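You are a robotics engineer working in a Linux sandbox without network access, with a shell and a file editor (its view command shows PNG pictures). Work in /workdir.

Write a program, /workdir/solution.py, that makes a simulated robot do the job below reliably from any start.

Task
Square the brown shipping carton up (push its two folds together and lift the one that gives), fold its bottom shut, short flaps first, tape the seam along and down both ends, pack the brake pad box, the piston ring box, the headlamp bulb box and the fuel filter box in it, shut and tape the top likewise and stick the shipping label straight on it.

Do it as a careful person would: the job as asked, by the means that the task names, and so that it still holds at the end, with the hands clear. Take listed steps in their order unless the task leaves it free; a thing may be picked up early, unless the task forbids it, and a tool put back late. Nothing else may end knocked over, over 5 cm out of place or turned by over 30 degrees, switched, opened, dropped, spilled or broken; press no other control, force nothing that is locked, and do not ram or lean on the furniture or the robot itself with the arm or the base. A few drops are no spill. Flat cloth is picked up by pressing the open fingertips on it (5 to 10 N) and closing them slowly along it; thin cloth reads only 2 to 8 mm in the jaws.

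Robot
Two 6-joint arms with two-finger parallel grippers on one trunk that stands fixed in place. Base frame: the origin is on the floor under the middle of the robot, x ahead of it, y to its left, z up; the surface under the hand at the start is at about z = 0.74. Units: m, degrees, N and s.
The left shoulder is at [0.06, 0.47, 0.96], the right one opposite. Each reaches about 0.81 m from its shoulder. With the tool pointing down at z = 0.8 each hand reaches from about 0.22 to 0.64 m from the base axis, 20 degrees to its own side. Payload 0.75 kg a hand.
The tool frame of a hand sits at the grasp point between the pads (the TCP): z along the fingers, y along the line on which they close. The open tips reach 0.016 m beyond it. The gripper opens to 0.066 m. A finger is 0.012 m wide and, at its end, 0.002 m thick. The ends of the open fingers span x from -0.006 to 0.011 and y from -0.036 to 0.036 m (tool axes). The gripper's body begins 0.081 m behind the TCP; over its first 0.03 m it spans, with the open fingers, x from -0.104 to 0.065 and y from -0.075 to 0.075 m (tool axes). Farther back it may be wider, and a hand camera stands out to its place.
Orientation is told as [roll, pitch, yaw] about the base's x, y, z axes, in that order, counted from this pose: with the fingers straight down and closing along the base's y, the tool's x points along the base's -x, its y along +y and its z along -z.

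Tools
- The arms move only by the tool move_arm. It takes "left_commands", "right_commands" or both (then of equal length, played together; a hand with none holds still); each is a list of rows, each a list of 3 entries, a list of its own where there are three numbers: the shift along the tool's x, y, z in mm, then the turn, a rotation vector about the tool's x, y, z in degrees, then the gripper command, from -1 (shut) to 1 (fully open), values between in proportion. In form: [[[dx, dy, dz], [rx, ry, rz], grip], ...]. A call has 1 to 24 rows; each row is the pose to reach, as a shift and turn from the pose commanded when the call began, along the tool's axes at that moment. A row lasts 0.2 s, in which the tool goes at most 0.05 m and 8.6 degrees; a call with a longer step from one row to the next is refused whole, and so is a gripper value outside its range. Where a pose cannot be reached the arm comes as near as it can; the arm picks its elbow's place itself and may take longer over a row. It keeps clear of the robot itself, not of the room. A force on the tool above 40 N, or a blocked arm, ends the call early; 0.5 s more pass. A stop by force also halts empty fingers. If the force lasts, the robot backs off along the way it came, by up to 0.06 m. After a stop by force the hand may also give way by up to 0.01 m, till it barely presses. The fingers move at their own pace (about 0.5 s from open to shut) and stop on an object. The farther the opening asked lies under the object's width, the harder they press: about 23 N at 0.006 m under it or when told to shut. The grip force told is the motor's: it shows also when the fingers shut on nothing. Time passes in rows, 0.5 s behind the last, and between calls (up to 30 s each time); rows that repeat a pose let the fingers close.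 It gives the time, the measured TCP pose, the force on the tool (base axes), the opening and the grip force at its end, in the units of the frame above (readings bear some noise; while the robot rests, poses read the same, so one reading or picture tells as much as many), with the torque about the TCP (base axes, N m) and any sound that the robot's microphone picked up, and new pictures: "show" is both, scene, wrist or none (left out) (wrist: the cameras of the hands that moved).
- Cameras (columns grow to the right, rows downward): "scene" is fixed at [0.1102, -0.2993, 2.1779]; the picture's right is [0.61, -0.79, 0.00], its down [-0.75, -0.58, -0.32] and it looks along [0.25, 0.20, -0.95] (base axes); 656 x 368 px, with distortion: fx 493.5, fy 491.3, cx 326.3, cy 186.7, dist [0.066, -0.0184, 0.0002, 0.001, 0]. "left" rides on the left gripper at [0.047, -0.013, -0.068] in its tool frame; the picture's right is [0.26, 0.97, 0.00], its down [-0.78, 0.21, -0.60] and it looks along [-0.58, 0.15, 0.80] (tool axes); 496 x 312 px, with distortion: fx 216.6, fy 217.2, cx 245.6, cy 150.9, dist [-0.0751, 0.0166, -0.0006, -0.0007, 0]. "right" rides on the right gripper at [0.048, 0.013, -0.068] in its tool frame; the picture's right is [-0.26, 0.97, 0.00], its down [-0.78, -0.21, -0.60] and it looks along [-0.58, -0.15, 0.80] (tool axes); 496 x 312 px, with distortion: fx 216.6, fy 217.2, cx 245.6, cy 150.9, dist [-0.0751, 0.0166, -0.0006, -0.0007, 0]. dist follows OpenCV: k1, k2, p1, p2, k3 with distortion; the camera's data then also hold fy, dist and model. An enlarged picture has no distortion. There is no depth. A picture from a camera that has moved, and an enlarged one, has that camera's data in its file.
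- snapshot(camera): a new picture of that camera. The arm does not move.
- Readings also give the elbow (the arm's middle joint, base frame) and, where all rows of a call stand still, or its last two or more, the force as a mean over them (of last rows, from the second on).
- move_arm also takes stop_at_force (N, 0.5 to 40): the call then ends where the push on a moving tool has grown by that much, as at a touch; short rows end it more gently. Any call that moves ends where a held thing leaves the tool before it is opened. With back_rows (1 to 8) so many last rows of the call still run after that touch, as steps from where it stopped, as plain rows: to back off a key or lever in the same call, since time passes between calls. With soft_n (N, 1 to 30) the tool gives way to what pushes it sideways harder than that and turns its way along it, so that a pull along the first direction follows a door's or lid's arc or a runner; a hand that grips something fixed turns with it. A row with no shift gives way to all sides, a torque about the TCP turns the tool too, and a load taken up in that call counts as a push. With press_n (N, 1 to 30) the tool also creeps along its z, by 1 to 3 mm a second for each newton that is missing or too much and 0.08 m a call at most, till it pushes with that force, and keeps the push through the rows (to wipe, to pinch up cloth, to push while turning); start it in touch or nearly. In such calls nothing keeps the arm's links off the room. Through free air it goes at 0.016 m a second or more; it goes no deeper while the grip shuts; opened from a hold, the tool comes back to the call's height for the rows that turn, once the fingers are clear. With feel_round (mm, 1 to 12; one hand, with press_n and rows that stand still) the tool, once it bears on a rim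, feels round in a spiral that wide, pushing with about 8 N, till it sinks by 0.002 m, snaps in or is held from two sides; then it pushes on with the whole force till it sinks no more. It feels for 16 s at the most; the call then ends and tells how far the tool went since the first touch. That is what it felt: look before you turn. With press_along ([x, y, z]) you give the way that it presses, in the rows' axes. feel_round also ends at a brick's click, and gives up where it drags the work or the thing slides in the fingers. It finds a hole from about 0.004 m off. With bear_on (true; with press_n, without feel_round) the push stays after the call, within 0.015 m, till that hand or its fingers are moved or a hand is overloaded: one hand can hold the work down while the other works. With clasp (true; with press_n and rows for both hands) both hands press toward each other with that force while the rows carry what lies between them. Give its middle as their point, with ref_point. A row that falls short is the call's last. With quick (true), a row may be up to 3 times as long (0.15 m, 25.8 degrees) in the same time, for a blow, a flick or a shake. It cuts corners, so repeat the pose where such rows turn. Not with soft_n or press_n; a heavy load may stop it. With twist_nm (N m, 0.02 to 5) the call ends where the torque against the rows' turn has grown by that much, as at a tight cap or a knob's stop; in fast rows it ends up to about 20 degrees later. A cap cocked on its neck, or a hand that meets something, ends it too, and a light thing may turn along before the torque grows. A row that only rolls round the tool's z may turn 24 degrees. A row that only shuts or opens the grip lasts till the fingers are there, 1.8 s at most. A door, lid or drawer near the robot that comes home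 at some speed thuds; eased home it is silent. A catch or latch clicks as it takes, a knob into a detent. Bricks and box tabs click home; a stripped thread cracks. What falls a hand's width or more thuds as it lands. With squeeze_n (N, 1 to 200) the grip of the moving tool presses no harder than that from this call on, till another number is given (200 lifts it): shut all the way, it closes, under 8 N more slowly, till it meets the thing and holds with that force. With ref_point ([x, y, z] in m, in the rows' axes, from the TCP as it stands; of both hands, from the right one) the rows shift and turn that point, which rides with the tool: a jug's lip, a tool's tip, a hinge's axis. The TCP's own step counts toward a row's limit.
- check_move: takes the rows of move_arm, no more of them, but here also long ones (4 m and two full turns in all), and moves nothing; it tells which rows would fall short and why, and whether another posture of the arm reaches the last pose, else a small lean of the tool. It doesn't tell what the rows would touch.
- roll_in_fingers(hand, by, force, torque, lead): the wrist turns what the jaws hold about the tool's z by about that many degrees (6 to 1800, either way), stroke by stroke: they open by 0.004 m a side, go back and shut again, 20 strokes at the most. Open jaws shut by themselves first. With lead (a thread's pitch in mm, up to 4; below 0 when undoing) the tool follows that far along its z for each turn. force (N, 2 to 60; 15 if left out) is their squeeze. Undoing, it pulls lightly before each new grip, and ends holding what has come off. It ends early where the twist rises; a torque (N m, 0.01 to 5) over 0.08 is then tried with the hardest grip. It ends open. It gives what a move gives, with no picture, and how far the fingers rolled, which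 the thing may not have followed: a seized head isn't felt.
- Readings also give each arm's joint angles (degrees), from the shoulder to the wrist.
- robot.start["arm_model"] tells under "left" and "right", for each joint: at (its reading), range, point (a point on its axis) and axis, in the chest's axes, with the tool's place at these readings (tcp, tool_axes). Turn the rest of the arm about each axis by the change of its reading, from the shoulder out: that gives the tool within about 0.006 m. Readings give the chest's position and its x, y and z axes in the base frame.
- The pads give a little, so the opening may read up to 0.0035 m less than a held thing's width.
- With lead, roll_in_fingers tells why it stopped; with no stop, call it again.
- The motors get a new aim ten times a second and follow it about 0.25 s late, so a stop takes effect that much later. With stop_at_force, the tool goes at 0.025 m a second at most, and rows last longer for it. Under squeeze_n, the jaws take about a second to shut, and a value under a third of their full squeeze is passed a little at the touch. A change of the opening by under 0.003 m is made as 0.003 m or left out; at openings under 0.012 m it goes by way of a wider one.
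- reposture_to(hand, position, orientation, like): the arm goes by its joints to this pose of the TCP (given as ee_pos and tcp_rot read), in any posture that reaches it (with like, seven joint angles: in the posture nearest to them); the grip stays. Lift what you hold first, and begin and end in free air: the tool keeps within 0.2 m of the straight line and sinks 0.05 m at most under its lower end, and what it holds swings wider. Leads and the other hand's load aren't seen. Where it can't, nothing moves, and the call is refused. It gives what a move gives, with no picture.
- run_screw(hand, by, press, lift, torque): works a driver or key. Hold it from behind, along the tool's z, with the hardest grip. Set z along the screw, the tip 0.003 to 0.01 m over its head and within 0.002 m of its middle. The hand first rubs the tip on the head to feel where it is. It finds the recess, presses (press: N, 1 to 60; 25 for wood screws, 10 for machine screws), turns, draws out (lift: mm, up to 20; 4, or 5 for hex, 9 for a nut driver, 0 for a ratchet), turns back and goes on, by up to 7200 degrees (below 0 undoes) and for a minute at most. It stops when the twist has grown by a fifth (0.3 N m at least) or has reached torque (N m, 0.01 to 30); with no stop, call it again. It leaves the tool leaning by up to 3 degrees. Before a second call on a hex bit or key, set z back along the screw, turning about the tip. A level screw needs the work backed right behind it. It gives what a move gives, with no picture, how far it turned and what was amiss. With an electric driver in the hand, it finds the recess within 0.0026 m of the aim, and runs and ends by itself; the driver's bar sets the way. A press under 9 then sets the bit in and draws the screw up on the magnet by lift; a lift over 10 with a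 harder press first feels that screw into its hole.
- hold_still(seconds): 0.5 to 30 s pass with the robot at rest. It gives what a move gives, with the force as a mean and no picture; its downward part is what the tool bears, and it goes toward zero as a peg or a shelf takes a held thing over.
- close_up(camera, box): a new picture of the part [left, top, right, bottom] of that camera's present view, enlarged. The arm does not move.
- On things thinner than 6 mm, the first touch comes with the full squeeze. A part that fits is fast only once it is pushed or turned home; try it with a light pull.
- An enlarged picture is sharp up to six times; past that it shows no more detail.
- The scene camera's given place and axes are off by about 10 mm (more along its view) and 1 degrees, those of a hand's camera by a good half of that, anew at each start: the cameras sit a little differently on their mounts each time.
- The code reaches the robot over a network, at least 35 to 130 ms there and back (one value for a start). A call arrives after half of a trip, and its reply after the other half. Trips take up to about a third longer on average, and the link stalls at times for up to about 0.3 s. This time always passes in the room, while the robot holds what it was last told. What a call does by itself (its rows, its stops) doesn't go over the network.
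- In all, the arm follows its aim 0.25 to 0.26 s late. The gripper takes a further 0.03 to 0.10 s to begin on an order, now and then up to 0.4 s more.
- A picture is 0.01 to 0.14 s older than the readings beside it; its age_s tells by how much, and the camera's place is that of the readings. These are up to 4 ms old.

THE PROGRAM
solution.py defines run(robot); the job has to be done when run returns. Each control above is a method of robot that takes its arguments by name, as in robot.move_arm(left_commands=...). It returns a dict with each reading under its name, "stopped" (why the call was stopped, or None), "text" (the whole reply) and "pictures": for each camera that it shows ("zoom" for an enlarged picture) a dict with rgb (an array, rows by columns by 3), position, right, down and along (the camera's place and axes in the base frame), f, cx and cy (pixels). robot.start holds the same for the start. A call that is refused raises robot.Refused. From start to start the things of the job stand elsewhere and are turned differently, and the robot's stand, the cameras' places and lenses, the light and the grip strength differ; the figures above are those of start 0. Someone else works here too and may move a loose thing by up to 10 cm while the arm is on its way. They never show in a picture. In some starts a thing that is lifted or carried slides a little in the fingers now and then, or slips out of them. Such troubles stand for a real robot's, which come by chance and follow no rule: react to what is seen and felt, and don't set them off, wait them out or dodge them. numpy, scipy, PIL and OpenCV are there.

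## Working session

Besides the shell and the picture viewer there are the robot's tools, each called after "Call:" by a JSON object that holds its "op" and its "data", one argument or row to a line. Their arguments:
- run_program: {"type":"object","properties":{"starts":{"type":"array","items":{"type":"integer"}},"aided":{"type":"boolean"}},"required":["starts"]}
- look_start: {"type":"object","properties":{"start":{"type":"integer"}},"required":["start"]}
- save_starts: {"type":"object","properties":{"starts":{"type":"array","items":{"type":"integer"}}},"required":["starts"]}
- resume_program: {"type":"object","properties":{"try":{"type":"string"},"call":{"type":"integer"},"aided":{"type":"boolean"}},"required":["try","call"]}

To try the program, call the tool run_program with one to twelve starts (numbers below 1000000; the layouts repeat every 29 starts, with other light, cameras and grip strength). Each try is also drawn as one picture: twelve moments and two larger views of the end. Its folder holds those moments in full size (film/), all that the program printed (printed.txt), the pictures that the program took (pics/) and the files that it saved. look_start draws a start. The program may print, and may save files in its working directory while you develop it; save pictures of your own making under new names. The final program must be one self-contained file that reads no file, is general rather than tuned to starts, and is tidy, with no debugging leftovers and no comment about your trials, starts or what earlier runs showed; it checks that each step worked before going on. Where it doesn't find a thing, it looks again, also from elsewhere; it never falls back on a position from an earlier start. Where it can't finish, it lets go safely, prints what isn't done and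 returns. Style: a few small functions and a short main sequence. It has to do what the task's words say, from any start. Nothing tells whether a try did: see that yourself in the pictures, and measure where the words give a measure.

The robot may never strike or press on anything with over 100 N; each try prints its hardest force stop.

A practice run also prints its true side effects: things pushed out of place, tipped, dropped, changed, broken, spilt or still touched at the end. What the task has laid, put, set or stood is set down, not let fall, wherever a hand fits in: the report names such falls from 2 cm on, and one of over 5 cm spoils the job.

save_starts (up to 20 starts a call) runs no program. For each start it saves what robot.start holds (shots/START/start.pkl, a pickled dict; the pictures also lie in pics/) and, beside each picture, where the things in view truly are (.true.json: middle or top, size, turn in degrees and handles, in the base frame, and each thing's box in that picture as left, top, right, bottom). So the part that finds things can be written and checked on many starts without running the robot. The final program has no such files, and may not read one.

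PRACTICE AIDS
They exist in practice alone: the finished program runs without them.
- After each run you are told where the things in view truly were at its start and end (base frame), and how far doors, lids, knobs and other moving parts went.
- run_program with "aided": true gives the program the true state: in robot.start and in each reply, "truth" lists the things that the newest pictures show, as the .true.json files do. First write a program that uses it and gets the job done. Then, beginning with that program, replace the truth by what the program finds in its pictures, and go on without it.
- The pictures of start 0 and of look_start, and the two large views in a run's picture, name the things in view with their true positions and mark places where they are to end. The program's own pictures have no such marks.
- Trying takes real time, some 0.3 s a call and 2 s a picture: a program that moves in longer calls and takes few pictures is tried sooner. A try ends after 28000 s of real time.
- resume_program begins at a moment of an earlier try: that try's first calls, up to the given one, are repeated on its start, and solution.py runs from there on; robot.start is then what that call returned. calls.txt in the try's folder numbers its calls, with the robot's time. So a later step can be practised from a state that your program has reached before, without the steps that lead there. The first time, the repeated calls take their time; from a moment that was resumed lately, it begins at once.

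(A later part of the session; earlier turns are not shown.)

```bash
cd /workdir && cat src/things.py && cat src/dev.py
```

```text
# ---------------------------------------------------------------- the things

NEAR, FAR, RIGHT_FLAP, LEFT_FLAP = range(4)
LONG_FLAPS = {LEFT: LEFT_FLAP, RIGHT: RIGHT_FLAP}
FLAP, FACE, FLOOR = 0.086, 0.053, -0.045
FLAT = 2  # the angle between the walls of the carton as it comes
BOARD, SPARES_BOARD = TABLE + 0.009, vec(0.34, 0.21)
BRAKE, RING, BULB, FILTER = 'brake pad box', 'piston ring box', 'headlamp bulb box', 'fuel filter box'
GOODS = {BRAKE: vec(0.085, 0.052, 0.03), RING: vec(0.075, 0.055, 0.022),
         BULB: vec(0.078, 0.04, 0.04), FILTER: vec(0.088, 0.038, 0.038)}
LABEL, FEEDER, GUN_LEVEL = vec(0.114, 0.076), TABLE + 0.084, TABLE + 0.038
# The gun's frame lies in its roller, with x from the handle to the roller and z up when it lies on its side.
GUN_HANDLE = vec(-0.234, 0.035, 0)
GUN_GRIP = pose(vec(-0.184, 0.035, -0.018), lean(0, 10, 180))
GUN_HELD = pose(vec(-0.188, 0.035, -0.014), lean(0, 48, 180))  # lifted, it swings until the handle rests on the hand


@dataclass(frozen=True)
class Carton:
    """The carton, with the end that is worked on up or, when it lies, toward the robot."""
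    x: float
    y: float
    az: float
    shear: float = 90
    lying: bool = False
    based: bool = False  # whether the other end is shut
    flaps: tuple = (0, 0, 0, 0)

    @property
    def level(self):
        """The frame in its middle with x along the seam and z up."""
        height = 0.004 + 0.085 * np.sin(np.radians(self.shear)) if self.lying else FACE if self.based else 0.137
        return pose(vec(self.x, self.y, TABLE + height), turn(Z, self.az))

    @property
    def frame(self):
        """The frame in its middle with x along the seam and z toward the end that is worked on."""
        return self.level @ pose(0 * Z, turn(X, -90 * self.lying))

    @property
    def shut(self):
        return min(self.flaps[2:]) > 78

    @property
    def half_length(self):
        return 0.124 + 0.085 * abs(np.cos(np.radians(self.shear)))

    def point(self, along, across, up):
        return at(self.level, (along, across, up))

    def hinge(self, flap):
        """The frame in the middle of a flap's hinge, with x out of the carton and y along the hinge."""
        side = 1 if flap in (FAR, LEFT_FLAP) else -1
        if flap in (NEAR, FAR):
            middle, out = vec(0.12 * side, 0, 0.047), self.shear - 90 * side
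        else:
            middle, out = 0.085 * side * heading(self.shear) + 0.051 * Z, 90 * side
        return self.frame @ pose(middle + 0.002 * heading(out), turn(Z, out))

    def on_flap(self, flap, angle, radius, off=0.0):
        """A point this far from a flap's hinge and `off` its outer face, were it folded by this angle."""
        return at(self.hinge(flap), turn(Y, -angle) @ vec(off, 0, radius))

    def bounds(self):
        skew, spread = np.radians(self.shear), FLAP * np.sin(np.radians(max(0, -min(self.flaps))))
        top = FACE + (0 if min(self.flaps) > 85 else FLAP)
        bottom = FACE + (0 if self.based else FLAP)
        return (backed(self.frame, (bottom - top) / 2),
                vec(self.half_length, 0.004 + 0.085 * np.sin(skew) + spread, (top + bottom) / 2))


# ================================================================ development shim (not in the final program)
import pickle, base64, builtins, traceback, time
from PIL import Image
np.set_printoptions(precision=3, suppress=True, linewidth=220)
TRUTH, FRESH, DEV = {}, {}, dict(n=0, step='', shots=0)
def log(*a):
    with open('log.txt', 'a') as f: builtins.print(*a, file=f)
print = log

class Spy:
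    """Wraps the robot: counts calls, keeps the truth, saves pictures."""
    def __init__(s, robot):
        s.robot, s.start, s.Refused = robot, dict(robot.start), robot.Refused; s.note(robot.start)
        if 'STATE' in globals(): s.start = {**s.hold_still(seconds=.5), 'pictures': {c: s.snapshot(camera=c)['pictures'][c] for c in (LEFT, RIGHT, SCENE)}}
    def note(s, r):
        if 'left_ee_pos' in r: DEV['last'] = {k: v for k, v in r.items() if k != 'pictures'}
        if r.get('truth') and r.get('pictures'):
            FRESH.clear(); FRESH.update({t['name'].replace('brown shipping carton ', ''): t for t in r['truth']}); TRUTH.update(FRESH)
        return r
    def __getattr__(s, name):
        def f(**k):
            DEV['n'] += 1
            try: r = s.note(getattr(s.robot, name)(**k))
            except s.Refused as e: log('   REFUSED', DEV['n'], name, str(e)[:300]); raise
            extra = [l for l in r.get('text', '').split('\n') if not l.startswith(('left_', 'right_', 'chest', 'time_s', 'stops so', 'left joints allow', 'right joints allow')) and l.strip()]
            if extra and name not in ('snapshot', 'close_up') and not all(l.startswith('heard') for l in extra): log('   NOTE', DEV['n'], ' | '.join(extra)[:300])
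            return r
        return f

def native():
    """Carton from the truth: frame (x to left wall, y to back wall, z to top), shear, flap angles."""
    s = TRUTH['left wall']['now']
    for k in ('back wall', 'right wall', 'left wall'):
        if k in FRESH: s = 180 - FRESH[k]['now'] if k == 'back wall' else FRESH[k]['now']
    e = vec(-np.cos(np.radians(s)), np.sin(np.radians(s)), 0); o = vec(e[1], -e[0], 0)
    mid = {'left': .12 * X + .002 * o, 'right': -.12 * X - .002 * o, 'back': .085 * e + .002 * Y, 'front': -.085 * e - .002 * Y}
    A, B = [], []
    for src in (FRESH, TRUTH):
        for w, p in mid.items():
            if w + ' wall' in src: A.append(p); B.append(src[w + ' wall']['centre'])
            for end, sg in (('top', 1), ('bottom', -1)):
                if f'{w} {end} flap' in src: A.append(p + sg * Z * (.047 if w in ('left', 'right') else .051)); B.append(src[f'{w} {end} flap']['pivot'])
        if len(A) >= 3 and np.linalg.svd(np.array(A) - np.mean(A, 0))[1][1] > .02: break
    A, B = np.array(A), np.array(B); DEV['stale'] = src is TRUTH
    R = Rotation.align_vectors(B - B.mean(0), A - A.mean(0))[0].as_matrix()
    return pose(B.mean(0) - R @ A.mean(0), R), s

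def true_carton(based, guess=None):
    N, s = native(); end = 'top' if based else 'bottom'
    lying = abs(N[2, 2]) < .7
    up = N[:3, 2] * (1 if based else -1)
    if not lying and up[2] < 0: end = 'bottom' if based else 'top'; up = -up
    sx = 1 if N[:3, 0] @ heading(60) > 0 else -1
    x = N[:3, 0] * sx; sy = 1 if np.cross(up, x) @ N[:3, 1] > 0 else -1
    names = ('right', 'left')[::sx] + ('front', 'back')[::sy]
    fl = tuple(TRUTH.get(f'{w} {end} flap', {}).get('now', 0) for w in names)
    DEV['flaps seen'] = np.array([f'{w} {end} flap' in FRESH for w in names])
    if guess is not None and not lying: fl = tuple(f if f'{w} {end} flap' in FRESH else g for f, g, w in zip(fl, guess.flaps, names))
    DEV['tilt'] = round(np.degrees(np.arcsin(abs(N[2, 2])) if lying else np.arccos(min(1, abs(N[2, 2])))), 1); DEV['z'] = N[2, 3].round(3)
    return Carton(N[0, 3], N[1, 3], azimuth(x), s if sx * sy < 0 else 180 - s, lying, based and end == 'top', fl)

def true_gun(y=Y):
    if 'red tape gun' not in TRUTH:
        t = TRUTH['shipping label']; L = pose(vec(*t['centre'][:2], .778), turn(Z, t['yaw'] + 90)); return L @ pose(vec(-.155, -.164, 0) - GUN_HANDLE)
    t = TRUTH['red tape gun']; h = np.array(t['handles'][0]); d = unit(np.array(t['centre']) - h)
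    z = unit(np.cross(d, y)); R = np.column_stack([d, np.cross(z, d), z]) @ turn(Z, -10.25)
    return pose(h - R @ GUN_HANDLE, R)

def show(c): return f'({c.x:.3f},{c.y:.3f}) az {c.az:.0f} sh {c.shear:.0f}{" lying" * bool(c.lying)}{" based" * bool(c.based)}' + (f' tilt {DEV.get("tilt")} z {DEV.get("z")}' if DEV.get('tilt', 0) > .5 else '') + (f' fl {np.round(c.flaps).astype(int)}' if max(abs(f - 90) for f in c.flaps) > 1.5 else '')

def inside_text(c):
    out = []
    for k in GOODS:
        if k in TRUTH and c.based:
            p = at(inv(c.frame), TRUTH[k]['centre'])
            if abs(p[0]) < .15 and abs(p[1]) < .12: out.append(f'{k.split()[-2]}{"" if k in FRESH else "?"} {(p * 1000).round().astype(int)} y{wrapped(TRUTH[k]["yaw"] - c.az, 180):.0f}' + (f' t{TRUTH[k]["tilt"]}' if TRUTH[k]['tilt'] else ''))
    return ' '.join(out)

def changed(t):
    t = t.replace('?', '').replace('-0', '0'); same = t == DEV.get('inside'); DEV['inside'] = t; return '' if same else t

def keep(view, tag):
    DEV['view'] = view
    if SAVE: pickle.dump(dict(rgb=view.rgb.astype(np.uint8), view={k: view.__dict__[k] for k in ('focal', 'centre', 'frame', 'covered')}, truth=dict(TRUTH), fresh=dict(FRESH),
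                              carton=DEV['job'].carton and vars(DEV['job'].carton), hands={h: DEV['job'].arms.pose(h) for h in SIDE}, held=DEV['job'].held), open(f'{DEV["n"]:04d}_{DEV["step"]}_{tag}.pkl', 'wb'))
    return view
_scene, _wrist = Sight.scene, Sight.wrist
Sight.scene = lambda s, *a: keep(_scene(s, *a), 'scene')
Sight.wrist = lambda s, hand: keep(_wrist(s, hand), hand)
def refresh():
    if TRUTH: DEV['job'].arms.robot.snapshot(camera='scene')
    return bool(TRUTH)
def mm(v): return (np.array(v) * 1000).round().astype(int)
def versus(c):
    if not refresh(): return ''
    t = true_carton(c.based, c); e = vec(1000 * (c.x - t.x), 1000 * (c.y - t.y), wrapped(c.az - t.az, 180), c.shear - t.shear, *np.subtract(c.flaps, t.flaps) * DEV['flaps seen'] * (not t.lying))
    if DEV['stale']: return 'stale'
    if c.lying != t.lying or c.based != t.based or DEV['tilt'] > 4 or (abs(e - np.r_[DEV.get('gauge', (0, 0)), [0] * 6]) > (5, 5, 2.5, 5, 8, 8, 8, 8)).any(): return '!! TRUE ' + show(t)
    if DEV['step'] == 'survey': DEV['gauge'] = e[:2]; return str(e[:3].round(1))
    return ''
_first = first_found
def first_found(what, least, fits):
    ms = []
    def each():
        for f, m in fits: ms.append(round(m)); yield f, m
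    try: f = _first(what, least, each())
    except Trouble: log(' ', DEV['n'], what, 'NOT FOUND', ms); raise
    if what == 'carton':
        DEV['tilt'] = 0; text = show(f); v = versus(f)
        if v or text != DEV.get('looked'): log(' ', DEV['n'], text, 'm', *ms, v, changed(inside_text(f)) if TRUTH else '')
        DEV['looked'] = text
    else:
        t = TRUTH and (true_gun() if what == 'tape gun' else true_label() if what == 'label' else what in TRUTH and pose(TRUTH[what]['centre'], turn(Z, TRUTH[what]['yaw'] + 90 * (what == 'spares board'))))
        o = GUN_HANDLE * (what == 'tape gun')
        log(' ', DEV['n'], what, mm(at(f, o))[:2], f'{azimuth(f[:3, 0]):.0f} m', *ms, *(['err', mm(at(f, o) - at(t, o)), round(wrapped(azimuth(f[:3, 0]) - azimuth(t[:3, 0]), 180))] if isinstance(t, np.ndarray) else []))
    return f
def true_label(): t = TRUTH['shipping label']; return pose(t['centre'], turn(Z, t['yaw'] + 90))
_is_square = is_square
def is_square(job):
    r = _is_square(job)
    if job.carton.shear > 12: DEV['tilt'] = 0; log('   wrist', show(job.carton), versus(job.carton))
    return r
_hover = hover
def hover(job, *place):
    before = job.held; _hover(job, *place)
    if SAVE: job.sight.wrist(LEFT)
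    if refresh() and 'red tape gun' in FRESH:
        H = job.arms.pose(LEFT); T = true_gun(-H[:3, 1]); e = lambda held: mm(T[:3, :3].T @ ((H @ inv(held) - T)[:3, 3] - (*DEV.get('gauge', vec(0, 0)) / 1000, 0)))
        log('   held err: nominal', e(GUN_HELD), 'fit', e(job.held))
def see(job, tag, size=.2, up=.06):
    if 'DRY' not in globals(): Image.fromarray(_scene(job.sight, job.carton.level[:3, 3] + up * Z, size).rgb.astype(np.uint8)).save(f'{DEV["n"]:04d}_{DEV["step"]}_{tag}.png')

def probe(arms, tag=''):
    job = DEV['job']
    if 'DRY' in globals(): return
    arms.robot.snapshot(camera='scene'); c = true_carton(job.carton.based); S = inv(c.level); r = arms.reading
    hands = [f'{h[0].upper()} {(at(S, arms.pose(h)[:3, 3]) * 1000).round().astype(int)} F{(S[:3, :3] @ r[h + "_ft_force"]).round().astype(int)} g{arms.opening(h) * 1000:.0f}' for h in SIDE]
    now = show(c); same = now == DEV.get('shown'); DEV['shown'] = now
    hands = [t for h, t in zip(SIDE, hands) if DEV.get(h) is None or norm(DEV[h] - arms.pose(h)[:3, 3]) > .002]; DEV.update({h: arms.pose(h)[:3, 3] for h in SIDE})
    if DEV['step'] == 'tape_seam': hands = []
    log(' ', DEV['n'], tag, *hands, '' if same else now, changed(inside_text(c)) if DEV['step'] == 'pack' else '', *([DEV['extra'](arms, c)] if DEV.get('extra') else []))

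def gun_extra(arms, c):
    if arms.opening(LEFT) > .05 or arms.opening(LEFT) < .01 or 'red tape gun' not in FRESH: return ''
    G = inv(c.frame) @ true_gun(-arms.pose(LEFT)[:3, 1]); x = G[:3, 0]; H = inv(true_gun(-arms.pose(LEFT)[:3, 1])) @ arms.pose(LEFT)
    h = ' '.join(l[7:] for l in arms.reading['text'].splitlines() if l.startswith('heard'))
    E = at(inv(c.frame) @ arms.pose(LEFT), arms.tool[LEFT])
    return f'GUN {(G[:3, 3] * 1000).round().astype(int)} est {(E * 1000).round().astype(int)} lean {np.degrees(np.arctan2(-x[0], -x[2])):.0f} side {np.degrees(np.arcsin(-x[1])):.0f} piv {np.degrees(np.arctan2(H[0, 2], -H[2, 2])):.0f} tw {np.degrees(np.arcsin(H[1, 2])):.0f} F{(c.frame[:3, :3].T @ arms.reading["left_ft_force"]).round().astype(int)} d{(arms.aimed_joints(LEFT) - arms.joints(LEFT)).round().astype(int)} {h}'
def label_extra(arms, c):
    l = FRESH.get('shipping label')
    return l and f"LABEL {(at(inv(c.frame), l['centre']) * 1000).round().astype(int)} yaw {wrapped(l['yaw'] + 90 - c.az, 180):.0f} tilt {l['tilt']}"
DEV['extra'] = lambda arms, c: (label_extra if 'label' in DEV['step'] else gun_extra)(arms, c)

_play = Arms.play
def play(s, rows, **o):
    if DEV['step'] not in VERBOSE or 'DRY' in globals(): return _play(s, rows, **o)
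    n = len(next(iter(rows.values())))
    for k in range(0, n, CHUNK):
        try: _play(s, {h: f[k:k + CHUNK] for h, f in rows.items()}, **o)
        finally:
            if not DEV.get('quiet'): probe(s)
Arms.play = play
_reach = Arms.reach
def reach(s, *a, **k):
    DEV['quiet'] = True
    try: _reach(s, *a, **k)
    finally: DEV['quiet'] = False
    if DEV['step'] in VERBOSE: probe(s, 'reached')
Arms.reach = reach
_swing = Arms.swing
def swing(s, *a, **k):
    DEV['quiet'] = True
    try: _swing(s, *a, **k)
    finally: DEV['quiet'] = False
Arms.swing = swing

def run(robot):
    robot = Spy(robot); job = DEV['job'] = Job(robot); first = 0
    if 'STATE' in globals():
        st = pickle.loads(base64.b64decode(STATE)); first = st['k']; DEV['n'] += st['n']
        job.__dict__.update(st['job']); job.arms.__dict__.update(st['arms']); TRUTH.update({**st['truth'], **TRUTH})
        if job.carton: job.carton = Carton(**job.carton)
        job.sight.__dict__.update(st['sight']); DEV['gauge'] = st['gauge']
    for k, step in list(enumerate(STEPS + (None,)))[first:]:
        j = {a: b for a, b in job.__dict__.items() if a not in ('arms', 'sight')}
        if job.carton: j['carton'] = dict(job.carton.__dict__)
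        with open('state.pkl', 'ab') as f: pickle.dump(dict(k=k, n=DEV['n'], gauge=DEV.get('gauge', vec(0, 0)), job=j, truth=dict(TRUTH), q={h: job.arms.joints(h) for h in SIDE}, arms={a: b for a, b in job.arms.__dict__.items() if a not in ('robot', 'reading')}, sight={a: b for a, b in job.sight.__dict__.items() if a not in ('robot', 'arms', 'whole')}), f)
        if step is None or k > LAST: break
        DEV['step'] = step.__name__; log(f'== {k} {step.__name__} {DEV["n"]} t={job.arms.reading["time_s"]:.0f}')
        try: step(job)
        except Exception: log(traceback.format_exc()[-400:]); break
        if k == 0: log('   offsets', *(job.arms.offsets[h].round(1) for h in SIDE))
    log('== end call', DEV['n'], 't', job.arms.reading['time_s'])
```

```bash
cd /workdir && sed -n 1,420p src/job.py
```

```text
# ---------------------------------------------------------------- the job

# For each look at the flat carton: the hand's heading off the arm's, its tilt and roll, and its distance.
VIEWPOINTS = ((60, 55, -160, 0.2), (0, 20, -60, 0.2), (-60, 40, -60, 0.22), (30, 40, 60, 0.22),
              (-30, 40, 0, 0.26), (60, 55, 160, 0.2), (-30, 55, 120, 0.2))


def viewpoint(target, rotation, distance):
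    """The pose in which a hand's camera sees a point clear of the open fingers."""
    return pose(target - rotation @ vec(-0.4 * distance, 0, distance), rotation)


def first_found(what, least, fits):
    """The first of these fits that shows well enough; later ones, and the looks that they need, are not made."""
    for found, merit in fits:
        if merit > least:
            return found
    raise Trouble(f'the {what} was not found')


class Job:
    """The robot and what is known of its things."""

    def __init__(self, robot):
        self.arms = Arms(robot)
        self.sight = Sight(robot, self.arms)
        self.carton = self.place = self.gun_home = self.held = self.label = self.board = None
        self.goods = {}
        self.arms.obstacles = {'table and boards': (pose(vec(0, 0, TABLE)), vec(2, 2, 0.07)),
                               'stand': (pose(vec(-0.1, 0, TABLE)), vec(0.27, 0.6, 0.1)),
                               'back of the table': (pose(vec(0.9, 0, TABLE)), vec(0.2, 1, 0.25))}

    def clear_view(self, frame, half, hands=SIDE):
        """Swings arms aside until they hide nothing of this box from the scene camera."""
        points = at(frame, half * list(product(*(np.linspace(-1, 1, int(size / 0.03) + 2) for size in half))))
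        for hand in hands:
            now = self.arms.joints(hand)
            choices = [raised(now, up) - vec(out, 0, 0, 0, 0, 0) for out in range(0, int(now[0]) + 80, 12) for up in (0, 15, 35)]
            choices = [now] + [joints for joints in choices if self.arms.clearance(hand, [joints]) > 0.04]
            self.arms.swing(hand, min(choices, key=lambda joints: self.sight.hidden(points, *arm_balls(hand, joints)).sum()))

    def peer(self, hand, target, rotation, distance):
        self.arms.grip({hand: OPEN}, 1)
        self.arms.travel(hand, viewpoint(target, rotation, distance))
        return self.sight.wrist(hand)

    def views(self, frame, half, hands=SIDE):
        """Views of a box: from the scene camera, and then from several sides with the nearer hand if both are free."""
        self.clear_view(frame, half, hands)
        middle = frame[:3, 3]
        yield self.sight.scene(middle, 0.12 + 0.9 * half.max())
        if len(hands) == 2:
            hand = LEFT if middle[1] > 0.1 else RIGHT
            for az in (-20, 25):
                yield self.peer(hand, middle, lean(azimuth(middle - SHOULDER[hand]) + az, 10), 0.26)

    def expect(self, **changes):
        self.carton = replace(self.carton, **changes)
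        self.arms.obstacles['carton'] = self.carton.bounds()

    def look(self, *others, loose=(), hands=SIDE):
        """Measures the carton anew; it stands as expected or in one of these other ways."""
        frame, half = self.carton.bounds()
        self.expect(**vars(first_found('carton', 6, (max((view.carton(guess, loose) for guess in (self.carton, *others)), key=second)
                                                     for view in self.views(frame, half + 0.01, hands)))))
        return self.carton

    def confirm(self):
        """With the hands about to take hold, checks that nobody has moved the carton."""
        view = self.sight.scene(self.carton.point(0, 0, 0), 0.3)
        carton, merit = view.carton(self.carton)
        if apart(carton.level, self.carton.level)[0] > 0.012 and merit > 5 + view.support(carton_faces(self.carton, view.eye)):
            self.expect(**vars(carton))
            raise Trouble('the carton was moved')

    def attempt(self, action, what, tries=3):
        """Repeats an action until it goes without trouble."""
        for _ in range(tries):
            try:
                return action()
            except Trouble as trouble:
                print(f'Trouble in trying to {what}: {trouble}')
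                self.arms.withdraw()
        raise Trouble(f'could not {what}')

    def until(self, done, action, what, tries=3):
        """Repeats an action until its check passes."""
        for _ in range(tries):
            if done():
                return
            with suppress(Trouble):
                self.attempt(action, what, 1)
        if not done():
            raise Trouble(f'could not {what}')


def work_place(gun, distance):
    """A place on the table beside the tape board that both arms reach, side on to the left shoulder."""
    handle = at(gun, GUN_HANDLE)
    places = [vec(x, y, 0.96) for x in np.arange(max(0.345, handle[0] - 0.022), 0.5, 0.005)
              for y in handle[1] - np.arange(0.235, 0.4, 0.005)]
    best = min(places, key=lambda place: 3 * abs(norm(place - SHOULDER[LEFT]) - distance) + abs(place[0] - 0.38)
               + 5 * max(norm(place - SHOULDER[RIGHT]) - 0.635, 0))
    return dict(x=best[0], y=best[1], az=azimuth(best - SHOULDER[LEFT]) + 99)


def is_easy(arms, hand, frame):
    joints = postures(hand, frame)[0]
    return (0.25 < stretch(hand, frame) < REACH and joint_room(hand, [frame], joints) > 6
            and abs(joints[4]) > 20 and arms.clearance(hand, [joints]) > 0.035)


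def calibrate(job):
    """Looks at the flat carton from many sides with both hands, since the joints lie degrees off their readings."""
    arms, carton, shots = job.arms, job.look(), []
    for hand, side in SIDE.items():
        target = carton.point(0.06 * side, 0, 0)
        for az, tilt, roll, distance in VIEWPOINTS:
            frame = viewpoint(target, lean(azimuth(target - SHOULDER[hand]) + side * az, tilt, side * roll), distance)
            if is_easy(arms, hand, frame):
                arms.swing(hand, postures(hand, frame)[0])
                view = job.sight.wrist(hand)
                shots.append((hand, arms.joints(hand), view))
        if norm(job.look().point(0.2, 0, 0) - carton.point(0.2, 0, 0)) > 0.008:
            raise Trouble('the carton was moved')
    job.expect(**vars(job.sight.calibrate(carton, shots + [(SCENE, None, job.sight.scene(carton.point(0, 0, 0), 0.33))])))


def find_gun(job):
    guess, reach = (vec(0.62, 0.26, 0), (0.14, 0.17)) if job.gun_home is None else (place_of(job.gun_home), (0.12, 0.12))
    views = job.views(pose(vec(*guess[:2], TABLE) + (-0.15, 0.04, 0)), vec(0.08, 0, 0.03) + (*reach, 0))
    job.gun_home = first_found('tape gun', 9, (view.gun(guess, reach) for view in views))


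def survey(job):
    job.carton = first_found('carton', 9, (max((view.carton(Carton(0.43, y, 95, FLAT, True)) for y in (-0.08, 0.08)), key=second)
                                           for view in job.views(pose(vec(0.43, 0, TABLE)), vec(0.2, 0.33, 0.02))))
    job.attempt(lambda: calibrate(job), 'calibrate the arms')
    find_gun(job)
    board = first_found('spares board', 9, (view.find(lambda frame: sheet(frame, SPARES_BOARD), BOARD, vec(0.48, -0.38, 0), (0.16, 0.18), range(0, 180, 8))
                                            for view in job.views(pose(vec(0.48, -0.38, TABLE)), vec(0.2, 0.24, 0.02))))
    job.place, job.board = work_place(job.gun_home, 0.52), (board, vec(*SPARES_BOARD / 2, 0.05))


def to_gun(job, point):
    return GUN_HANDLE[1] - at(inv(job.gun_home), point)[1]


class Squeeze:
    """Where the hands go as the lying carton opens, with its left fold drawn away from the tape gun."""

    def __init__(self, job):
        self.arms, self.carton = job.arms, job.carton
        self.along = heading(self.carton.az)
        self.pitch = turn(self.along, -12)  # hands in line with the forearms give way less
        self.first = vec(self.carton.x, self.carton.y, TABLE) + self.along * self.carton.half_length
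        self.first_room = to_gun(job, self.first)

    def room(self, shear):
        gained = 0.2 * (np.cos(np.radians(max(self.carton.shear, 32))) - np.cos(np.radians(shear)))
        return np.clip(self.first_room + gained, self.first_room, max(self.first_room, 0.22))

    def wall(self, shear):
        return Z * np.sin(np.radians(shear)) - self.along * np.cos(np.radians(shear))

    def left_fold(self, shear):
        return self.first - self.along * (self.room(shear) - self.first_room)

    def push(self, shear):
        """The force on the right fold: toward the left fold at first, then down the wall so that nothing slides."""
        squeeze = np.interp(shear, (20, 34, 45, 60, 72, 84), (18, 14.5, 11, 8, 6, 0))
        bearing = np.interp(shear, (70, 84, 105, 135), (0, 14, 12, 5))
        return (squeeze * unit(0.24 * self.along - 0.17 * self.wall(shear))
                + min(bearing, 4) * self.wall(shear + 90) - bearing * self.wall(shear))

    def left(self, shear, share=1.0):
        """The left fingertips as a stop: leaning on the table, their front edge is level with the crease."""
        tilt = np.interp(self.room(shear), (0.115, 0.145, 0.17, 0.21), (12, 20, 20, 36))
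        risen = np.interp(shear, (20, 40), (0, 1))
        frame = pose(self.left_fold(shear) + 0.003 * self.along + 0.005 * risen * Z, self.pitch @ lean(self.carton.az + 180, tilt))
        return self.arms.pushing(LEFT, frame, -share * self.push(min(shear, 70)) * (1, 1, 0) - 7 * (share > 0) * (1 - risen) * Z)

    def right(self, shear, share=1.0):
        """The flank of the right fingers on the other fold, rolling over it as it rises."""
        fold = self.left_fold(shear) - 0.244 * self.along + 0.17 * self.wall(shear) + 0.008 * Z
        frame = pose(fold, self.pitch @ lean(self.carton.az, np.interp(shear, (30, 80), (14, -35)), 90))
        return self.arms.pushing(RIGHT, frame @ pose((0, -0.005, 0.013)), share * self.push(shear))

    def both(self, shear, share=1.0):
        return {LEFT: self.left(shear, share), RIGHT: self.right(shear, share)}

    def parted(self, shear, gap):
        return {hand: shifted(frame, gap * SIDE[hand] * self.along) for hand, frame in self.both(shear, 0).items()}


def drag(job, shift):
    """Slides the flat carton lengthwise with the left fingertips."""
    arms, along = job.arms, heading(job.carton.az)
    frame = pose(job.carton.point(0.02, 0, 0.007), lean(job.carton.az + 180, 12))
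    arms.grip({LEFT: SHUT}, 1)
    arms.travel(LEFT, shifted(frame, 0.04 * Z))
    arms.touch({LEFT: frame})
    arms.move({LEFT: arms.pushing(LEFT, shifted(frame, shift * along), 4 * np.sign(shift) * along - 7 * Z)}, 0.04)
    arms.move({LEFT: [shifted(frame, shift * along + height * Z) for height in (0.005, 0.05)]})


def best_shift(job):
    """How far the flat carton should slide for a fingertip to fit between each fold and the board beside it."""
    def room(shift):
        left, right = (job.carton.point(shift + side * job.carton.half_length, 0, 0) for side in (1, -1))
        corners = [job.carton.point(shift - job.carton.half_length, across, 0) for across in (-0.137, 0.137)]
        return min((to_gun(job, left) - 0.095) / 3, box_distance(right, *job.board) - 0.025,
                   box_distance(corners, *job.board).min() + 0.005, 0.017) - 0.1 * abs(shift)

    return max(np.arange(-0.06, 0.06, 0.003), key=room)


def squeeze_open(job, gap, rise):
    """Pushes the two folds together, lifts the right one and takes it well past square, since card springs back."""
    arms, squeeze, start = job.arms, Squeeze(job), job.carton.shear
    along, parted = squeeze.along, squeeze.parted(start, gap)

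    def push_to(shears, share=1.0):
        """Gives the distance between the hands afterwards."""
        arms.move(together([squeeze.both(shear, share) for shear in shears]), 0.045, 20)
        span = apart(arms.pose(LEFT), arms.pose(RIGHT))[0]
        if span < norm(0.24 * along - 0.17 * squeeze.wall(shears[-1])) - 0.02:
            raise Trouble('a fingertip slipped off its fold')
        return span

    arms.grip({LEFT: SHUT, RIGHT: SHUT}, 1)
    for hand, frame in parted.items():
        arms.travel(hand, shifted(frame, 0.09 * Z), frame, *(squeeze.both(shear)[hand] for shear in sweep(start, 86)))
    arms.reach(lifted(parted, 0.02))
    job.confirm()
    if start < 5:
        heights = arms.touch(parted)
        hand = max(heights, key=heights.get)
        if heights[hand] > TABLE + 0.008:
            arms.shift({LEFT: 0.07 * Z, RIGHT: 0.07 * Z})
            drag(job, -0.012 * SIDE[hand])
            raise Trouble('no room for a finger beside a fold')
        arms.lag[RIGHT] += rise * Z
    else:
        arms.reach({RIGHT: parted[RIGHT]})
        arms.touch({LEFT: parted[LEFT]})
    push_to([start], 0.45)
    if start < 20:
        try:
            flat = push_to([start + 7], 0.55)
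            push_to([start + 9])
            if flat - push_to([start + 18, start + 32]) < 0.007:
                raise Trouble('the folds did not give')
        except Trouble:
            arms.move(together([squeeze.both(start + 6, 0.45), lifted(parted, 0.008)]), 0.06)
            raise
        start += 38
    push_to(sweep(min(start, 80), 86, 6))
    away = squeeze.left(86, 0)
    arms.move({LEFT: [shifted(away, 0.03 * along + 0.03 * Z), shifted(away, 0.16 * along + 0.17 * Z)]})
    arms.move({RIGHT: [squeeze.right(shear) for shear in sweep(94, 141)]}, 0.05)
    arms.wait(4.5)
    arms.move({RIGHT: [shifted(squeeze.right(135, 0), height * Z) for height in (0.02, 0.12)]}, 0.05)
    middle = squeeze.left_fold(90) - 0.124 * along
    job.expect(x=middle[0], y=middle[1], shear=90)


def is_square(job):
    """The scene camera tells the skew of a lying carton badly, so the right hand's looks into its open end."""
    carton = job.look(*(replace(job.carton, shear=shear) for shear in {FLAT, 25, 57, 90} - {job.carton.shear}))
    if carton.shear > 12:
        job.expect(**vars(job.peer(RIGHT, carton.point(0, 0, 0), lean(carton.az - 55, 25), 0.26).carton(carton)[0]))
    return abs(job.carton.shear - 90) < 12


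def square_up(job):
    gaps, rises = cycle((0.008, 0.008, 0.012, 0.012)), cycle((0, 0.005, 0.009))
    job.look()
    if abs(best_shift(job)) > 0.008:
        drag(job, best_shift(job))
    job.until(lambda: is_square(job), lambda: squeeze_open(job, next(gaps), next(rises)), 'square the carton up', tries=10)


def turn_up(job):
    """Pinches a short flap of the lying carton and stands it at the work place, that end up."""
    arms, carton = job.arms, job.carton
    goal = replace(carton, lying=False, **job.place)
    sagged = replace(goal, shear=90 if goal.based else 78).hinge(NEAR) @ inv(goal.hinge(NEAR))  # its weight skews an open tube
    goal = sagged @ goal.frame
    pinch = pose(carton.on_flap(NEAR, carton.flaps[NEAR], FLAP - 0.03))
    pinch = inv(carton.frame) @ pose(pinch[:3, 3] + 0.02 * Z, lean(carton.az - 90, 45))
    lifted, above = shifted(carton.frame, 0.06 * Z), shifted(goal, 0.04 * Z)
    way = [shifted(blend(lifted, above, share), 0.045 * np.sin(np.pi * share) * Z) @ pinch for share in np.linspace(0, 1, 9)]
    arms.grip({RIGHT: 0.4}, 1)
    arms.travel(RIGHT, backed(carton.frame @ pinch, 0.08), *way)
    arms.reach({RIGHT: backed(carton.frame @ pinch, 0.055)})
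    job.confirm()
    arms.reach({RIGHT: carton.frame @ pinch}, 0.08)
    arms.grip({RIGHT: SHUT})
    arms.move({RIGHT: way}, 0.2, 42)
    arms.move({RIGHT: shifted(goal @ pinch, 0.003 * Z)}, 0.04)
    arms.grip({RIGHT: 0.2})
    arms.move({RIGHT: backed(arms.goal(RIGHT), 0.08)})
    job.expect(lying=False, **job.place)


def stand_up(job):
    before = job.carton
    job.until(lambda: not job.look(before).lying, lambda: turn_up(job), 'stand the carton up')


def together(steps):
    return {hand: [step[hand] for step in steps] for hand in SIDE}


def lifted(frames, height):
    return {hand: shifted(frame, height * Z) for hand, frame in frames.items()}


def come_down(job, steps, grip, lift=0.07):
    """Lowers both hands to the first of these pairs of poses, in postures that suit them all."""
    arms = job.arms
    arms.grip({LEFT: grip, RIGHT: grip}, 1)
    for hand, path in together(steps).items():
        arms.travel(hand, shifted(path[0], lift * Z), *path)
    arms.reach(lifted(steps[0], lift / 2 + 0.01))
    job.confirm()
    arms.reach(steps[0], tolerance=0.004)


def pinching_long_flaps(carton, angle):
    return {hand: carton.hinge(flap) @ pose(0 * Z, turn(Y, -angle)) @ pose((FLAP - 0.026) * Z, lean(-90 * SIDE[hand], -22 * SIDE[hand]))
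            for hand, flap in LONG_FLAPS.items()}


def carry_and_spread(job):
    """Pinches both long flaps, takes the carton to the work place, trues it and bends the flaps out of the way."""
    arms, carton = job.arms, job.carton
    goal = replace(carton, shear=90, **job.place)
    past = replace(goal, shear=90 + np.clip(0.8 * (90 - carton.shear), -15, 15))
    angle = min(np.mean(carton.flaps[2:]), -6)
    found = {hand: pinching_long_flaps(carton, min(carton.flaps[flap], -6))[hand] for hand, flap in LONG_FLAPS.items()}
    steps = [found, lifted(found, 0.02), lifted(pinching_long_flaps(past, angle), 0.02)]
    steps += [pinching_long_flaps(past, bent) for bent in sweep(angle, -48)]
    come_down(job, steps, 0.4)
    arms.grip({LEFT: SHUT, RIGHT: SHUT})
    arms.move(together(steps[1:]), 0.08)
    arms.wait(4)
    arms.move(together([pinching_long_flaps(goal, bent) for bent in sweep(-48, -28)]), 0.08)
    arms.grip({LEFT: 0.2, RIGHT: 0.2})
    arms.move({hand: backed(arms.goal(hand), 0.07) for hand in SIDE})
    job.expect(shear=90, flaps=(*carton.flaps[:2], -28, -28), **job.place)


def in_place(job):
    carton, place = job.look(loose=LONG_FLAPS.values()), job.place
    return (np.hypot(carton.x - place['x'], carton.y - place['y']) < 0.02 and abs(carton.az - place['az']) < 6
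            and abs(carton.shear - 90) < 8 and max(carton.flaps[2:]) < -18)


def spread(job):
    job.until(lambda: in_place(job), lambda: carry_and_spread(job), 'put the carton in place with its long flaps spread')


def bend_in(job):
    """Straddles both short flaps and pushes them in at once, far enough for them to spring back to level."""
    arms, carton = job.arms, job.carton
    start = min(carton.flaps[:2])

    def width(angle):
        return np.interp(angle, (60, 95), (0.042, 0.024))

    def hands(angle):
        state = replace(carton, shear=np.interp(angle, (5, 60), (carton.shear, 90)))
        radius, tilt = np.interp(angle, (70, 110), (0.064, 0.061)), np.interp(angle, (20, 60, 110, 150), (18, 26, 22, 6))
        return {hand: pose(state.on_flap(flap, angle, radius, 0.002) + 0.008 * heading(state.az + 90),
                           lean(azimuth(-state.hinge(flap)[:3, 0]), tilt, -90 * side)) @ pose(-side * width(angle) / 2 * Y)
                for flap, (hand, side) in zip((FAR, NEAR), SIDE.items())}

    angles = sweep(start - 14, 158, 16)
    come_down(job, [*map(hands, angles)], opened(width(angles[0])))
    for angle in (*angles[1:], angles[-1]):
        arms.grips.update({hand: opened(width(angle)) for hand in SIDE})
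        arms.track(hands(angle))
    arms.wait(3.5)
    arms.relax()
    arms.move(together([*map(hands, sweep(150, 95, 20)), lifted(hands(95), 0.12)]), 0.1)
    job.expect(flaps=(90, 90, *carton.flaps[2:]))


def fold_short_flaps(job):
    job.until(lambda: min(job.look(loose=(NEAR, FAR)).flaps[:2]) > 85, lambda: bend_in(job), 'fold the short flaps')


def on_top(job, along, across, az=58, tilt=54):
    """The right hand's pose on the shut carton, coming from its right side."""
    return pose(job.carton.point(along, across, FACE + 0.003), lean(job.carton.az + az, tilt))


def bear_on(arms, frame, force):
    height = max(arms.pose(RIGHT)[2, 3] - frame[2, 3], 0.016)
    arms.reach({RIGHT: shifted(frame, height * Z)}, 0.08, 0.004)
    arms.lag[RIGHT][2] = SAG
    arms.move({RIGHT: [shifted(frame, 0.01 * Z), arms.pushing(RIGHT, frame, -force * Z)]}, 0.04)


def spanning_seam(job):
    return on_top(job, -0.067, 0.003, 40)


def beside_seam(job):
    return on_top(job, -0.01, -0.062)


def bend_shut(job):
    """Folds both long flaps down with fingertips that stand square enough to grip; the right hand then spans the seam."""
    arms, carton = job.arms, job.carton
    askew = azimuth(carton.point(0, 0, 0) - SHOULDER[LEFT]) + 24  # in line with the forearm the wrist would have to flip
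```

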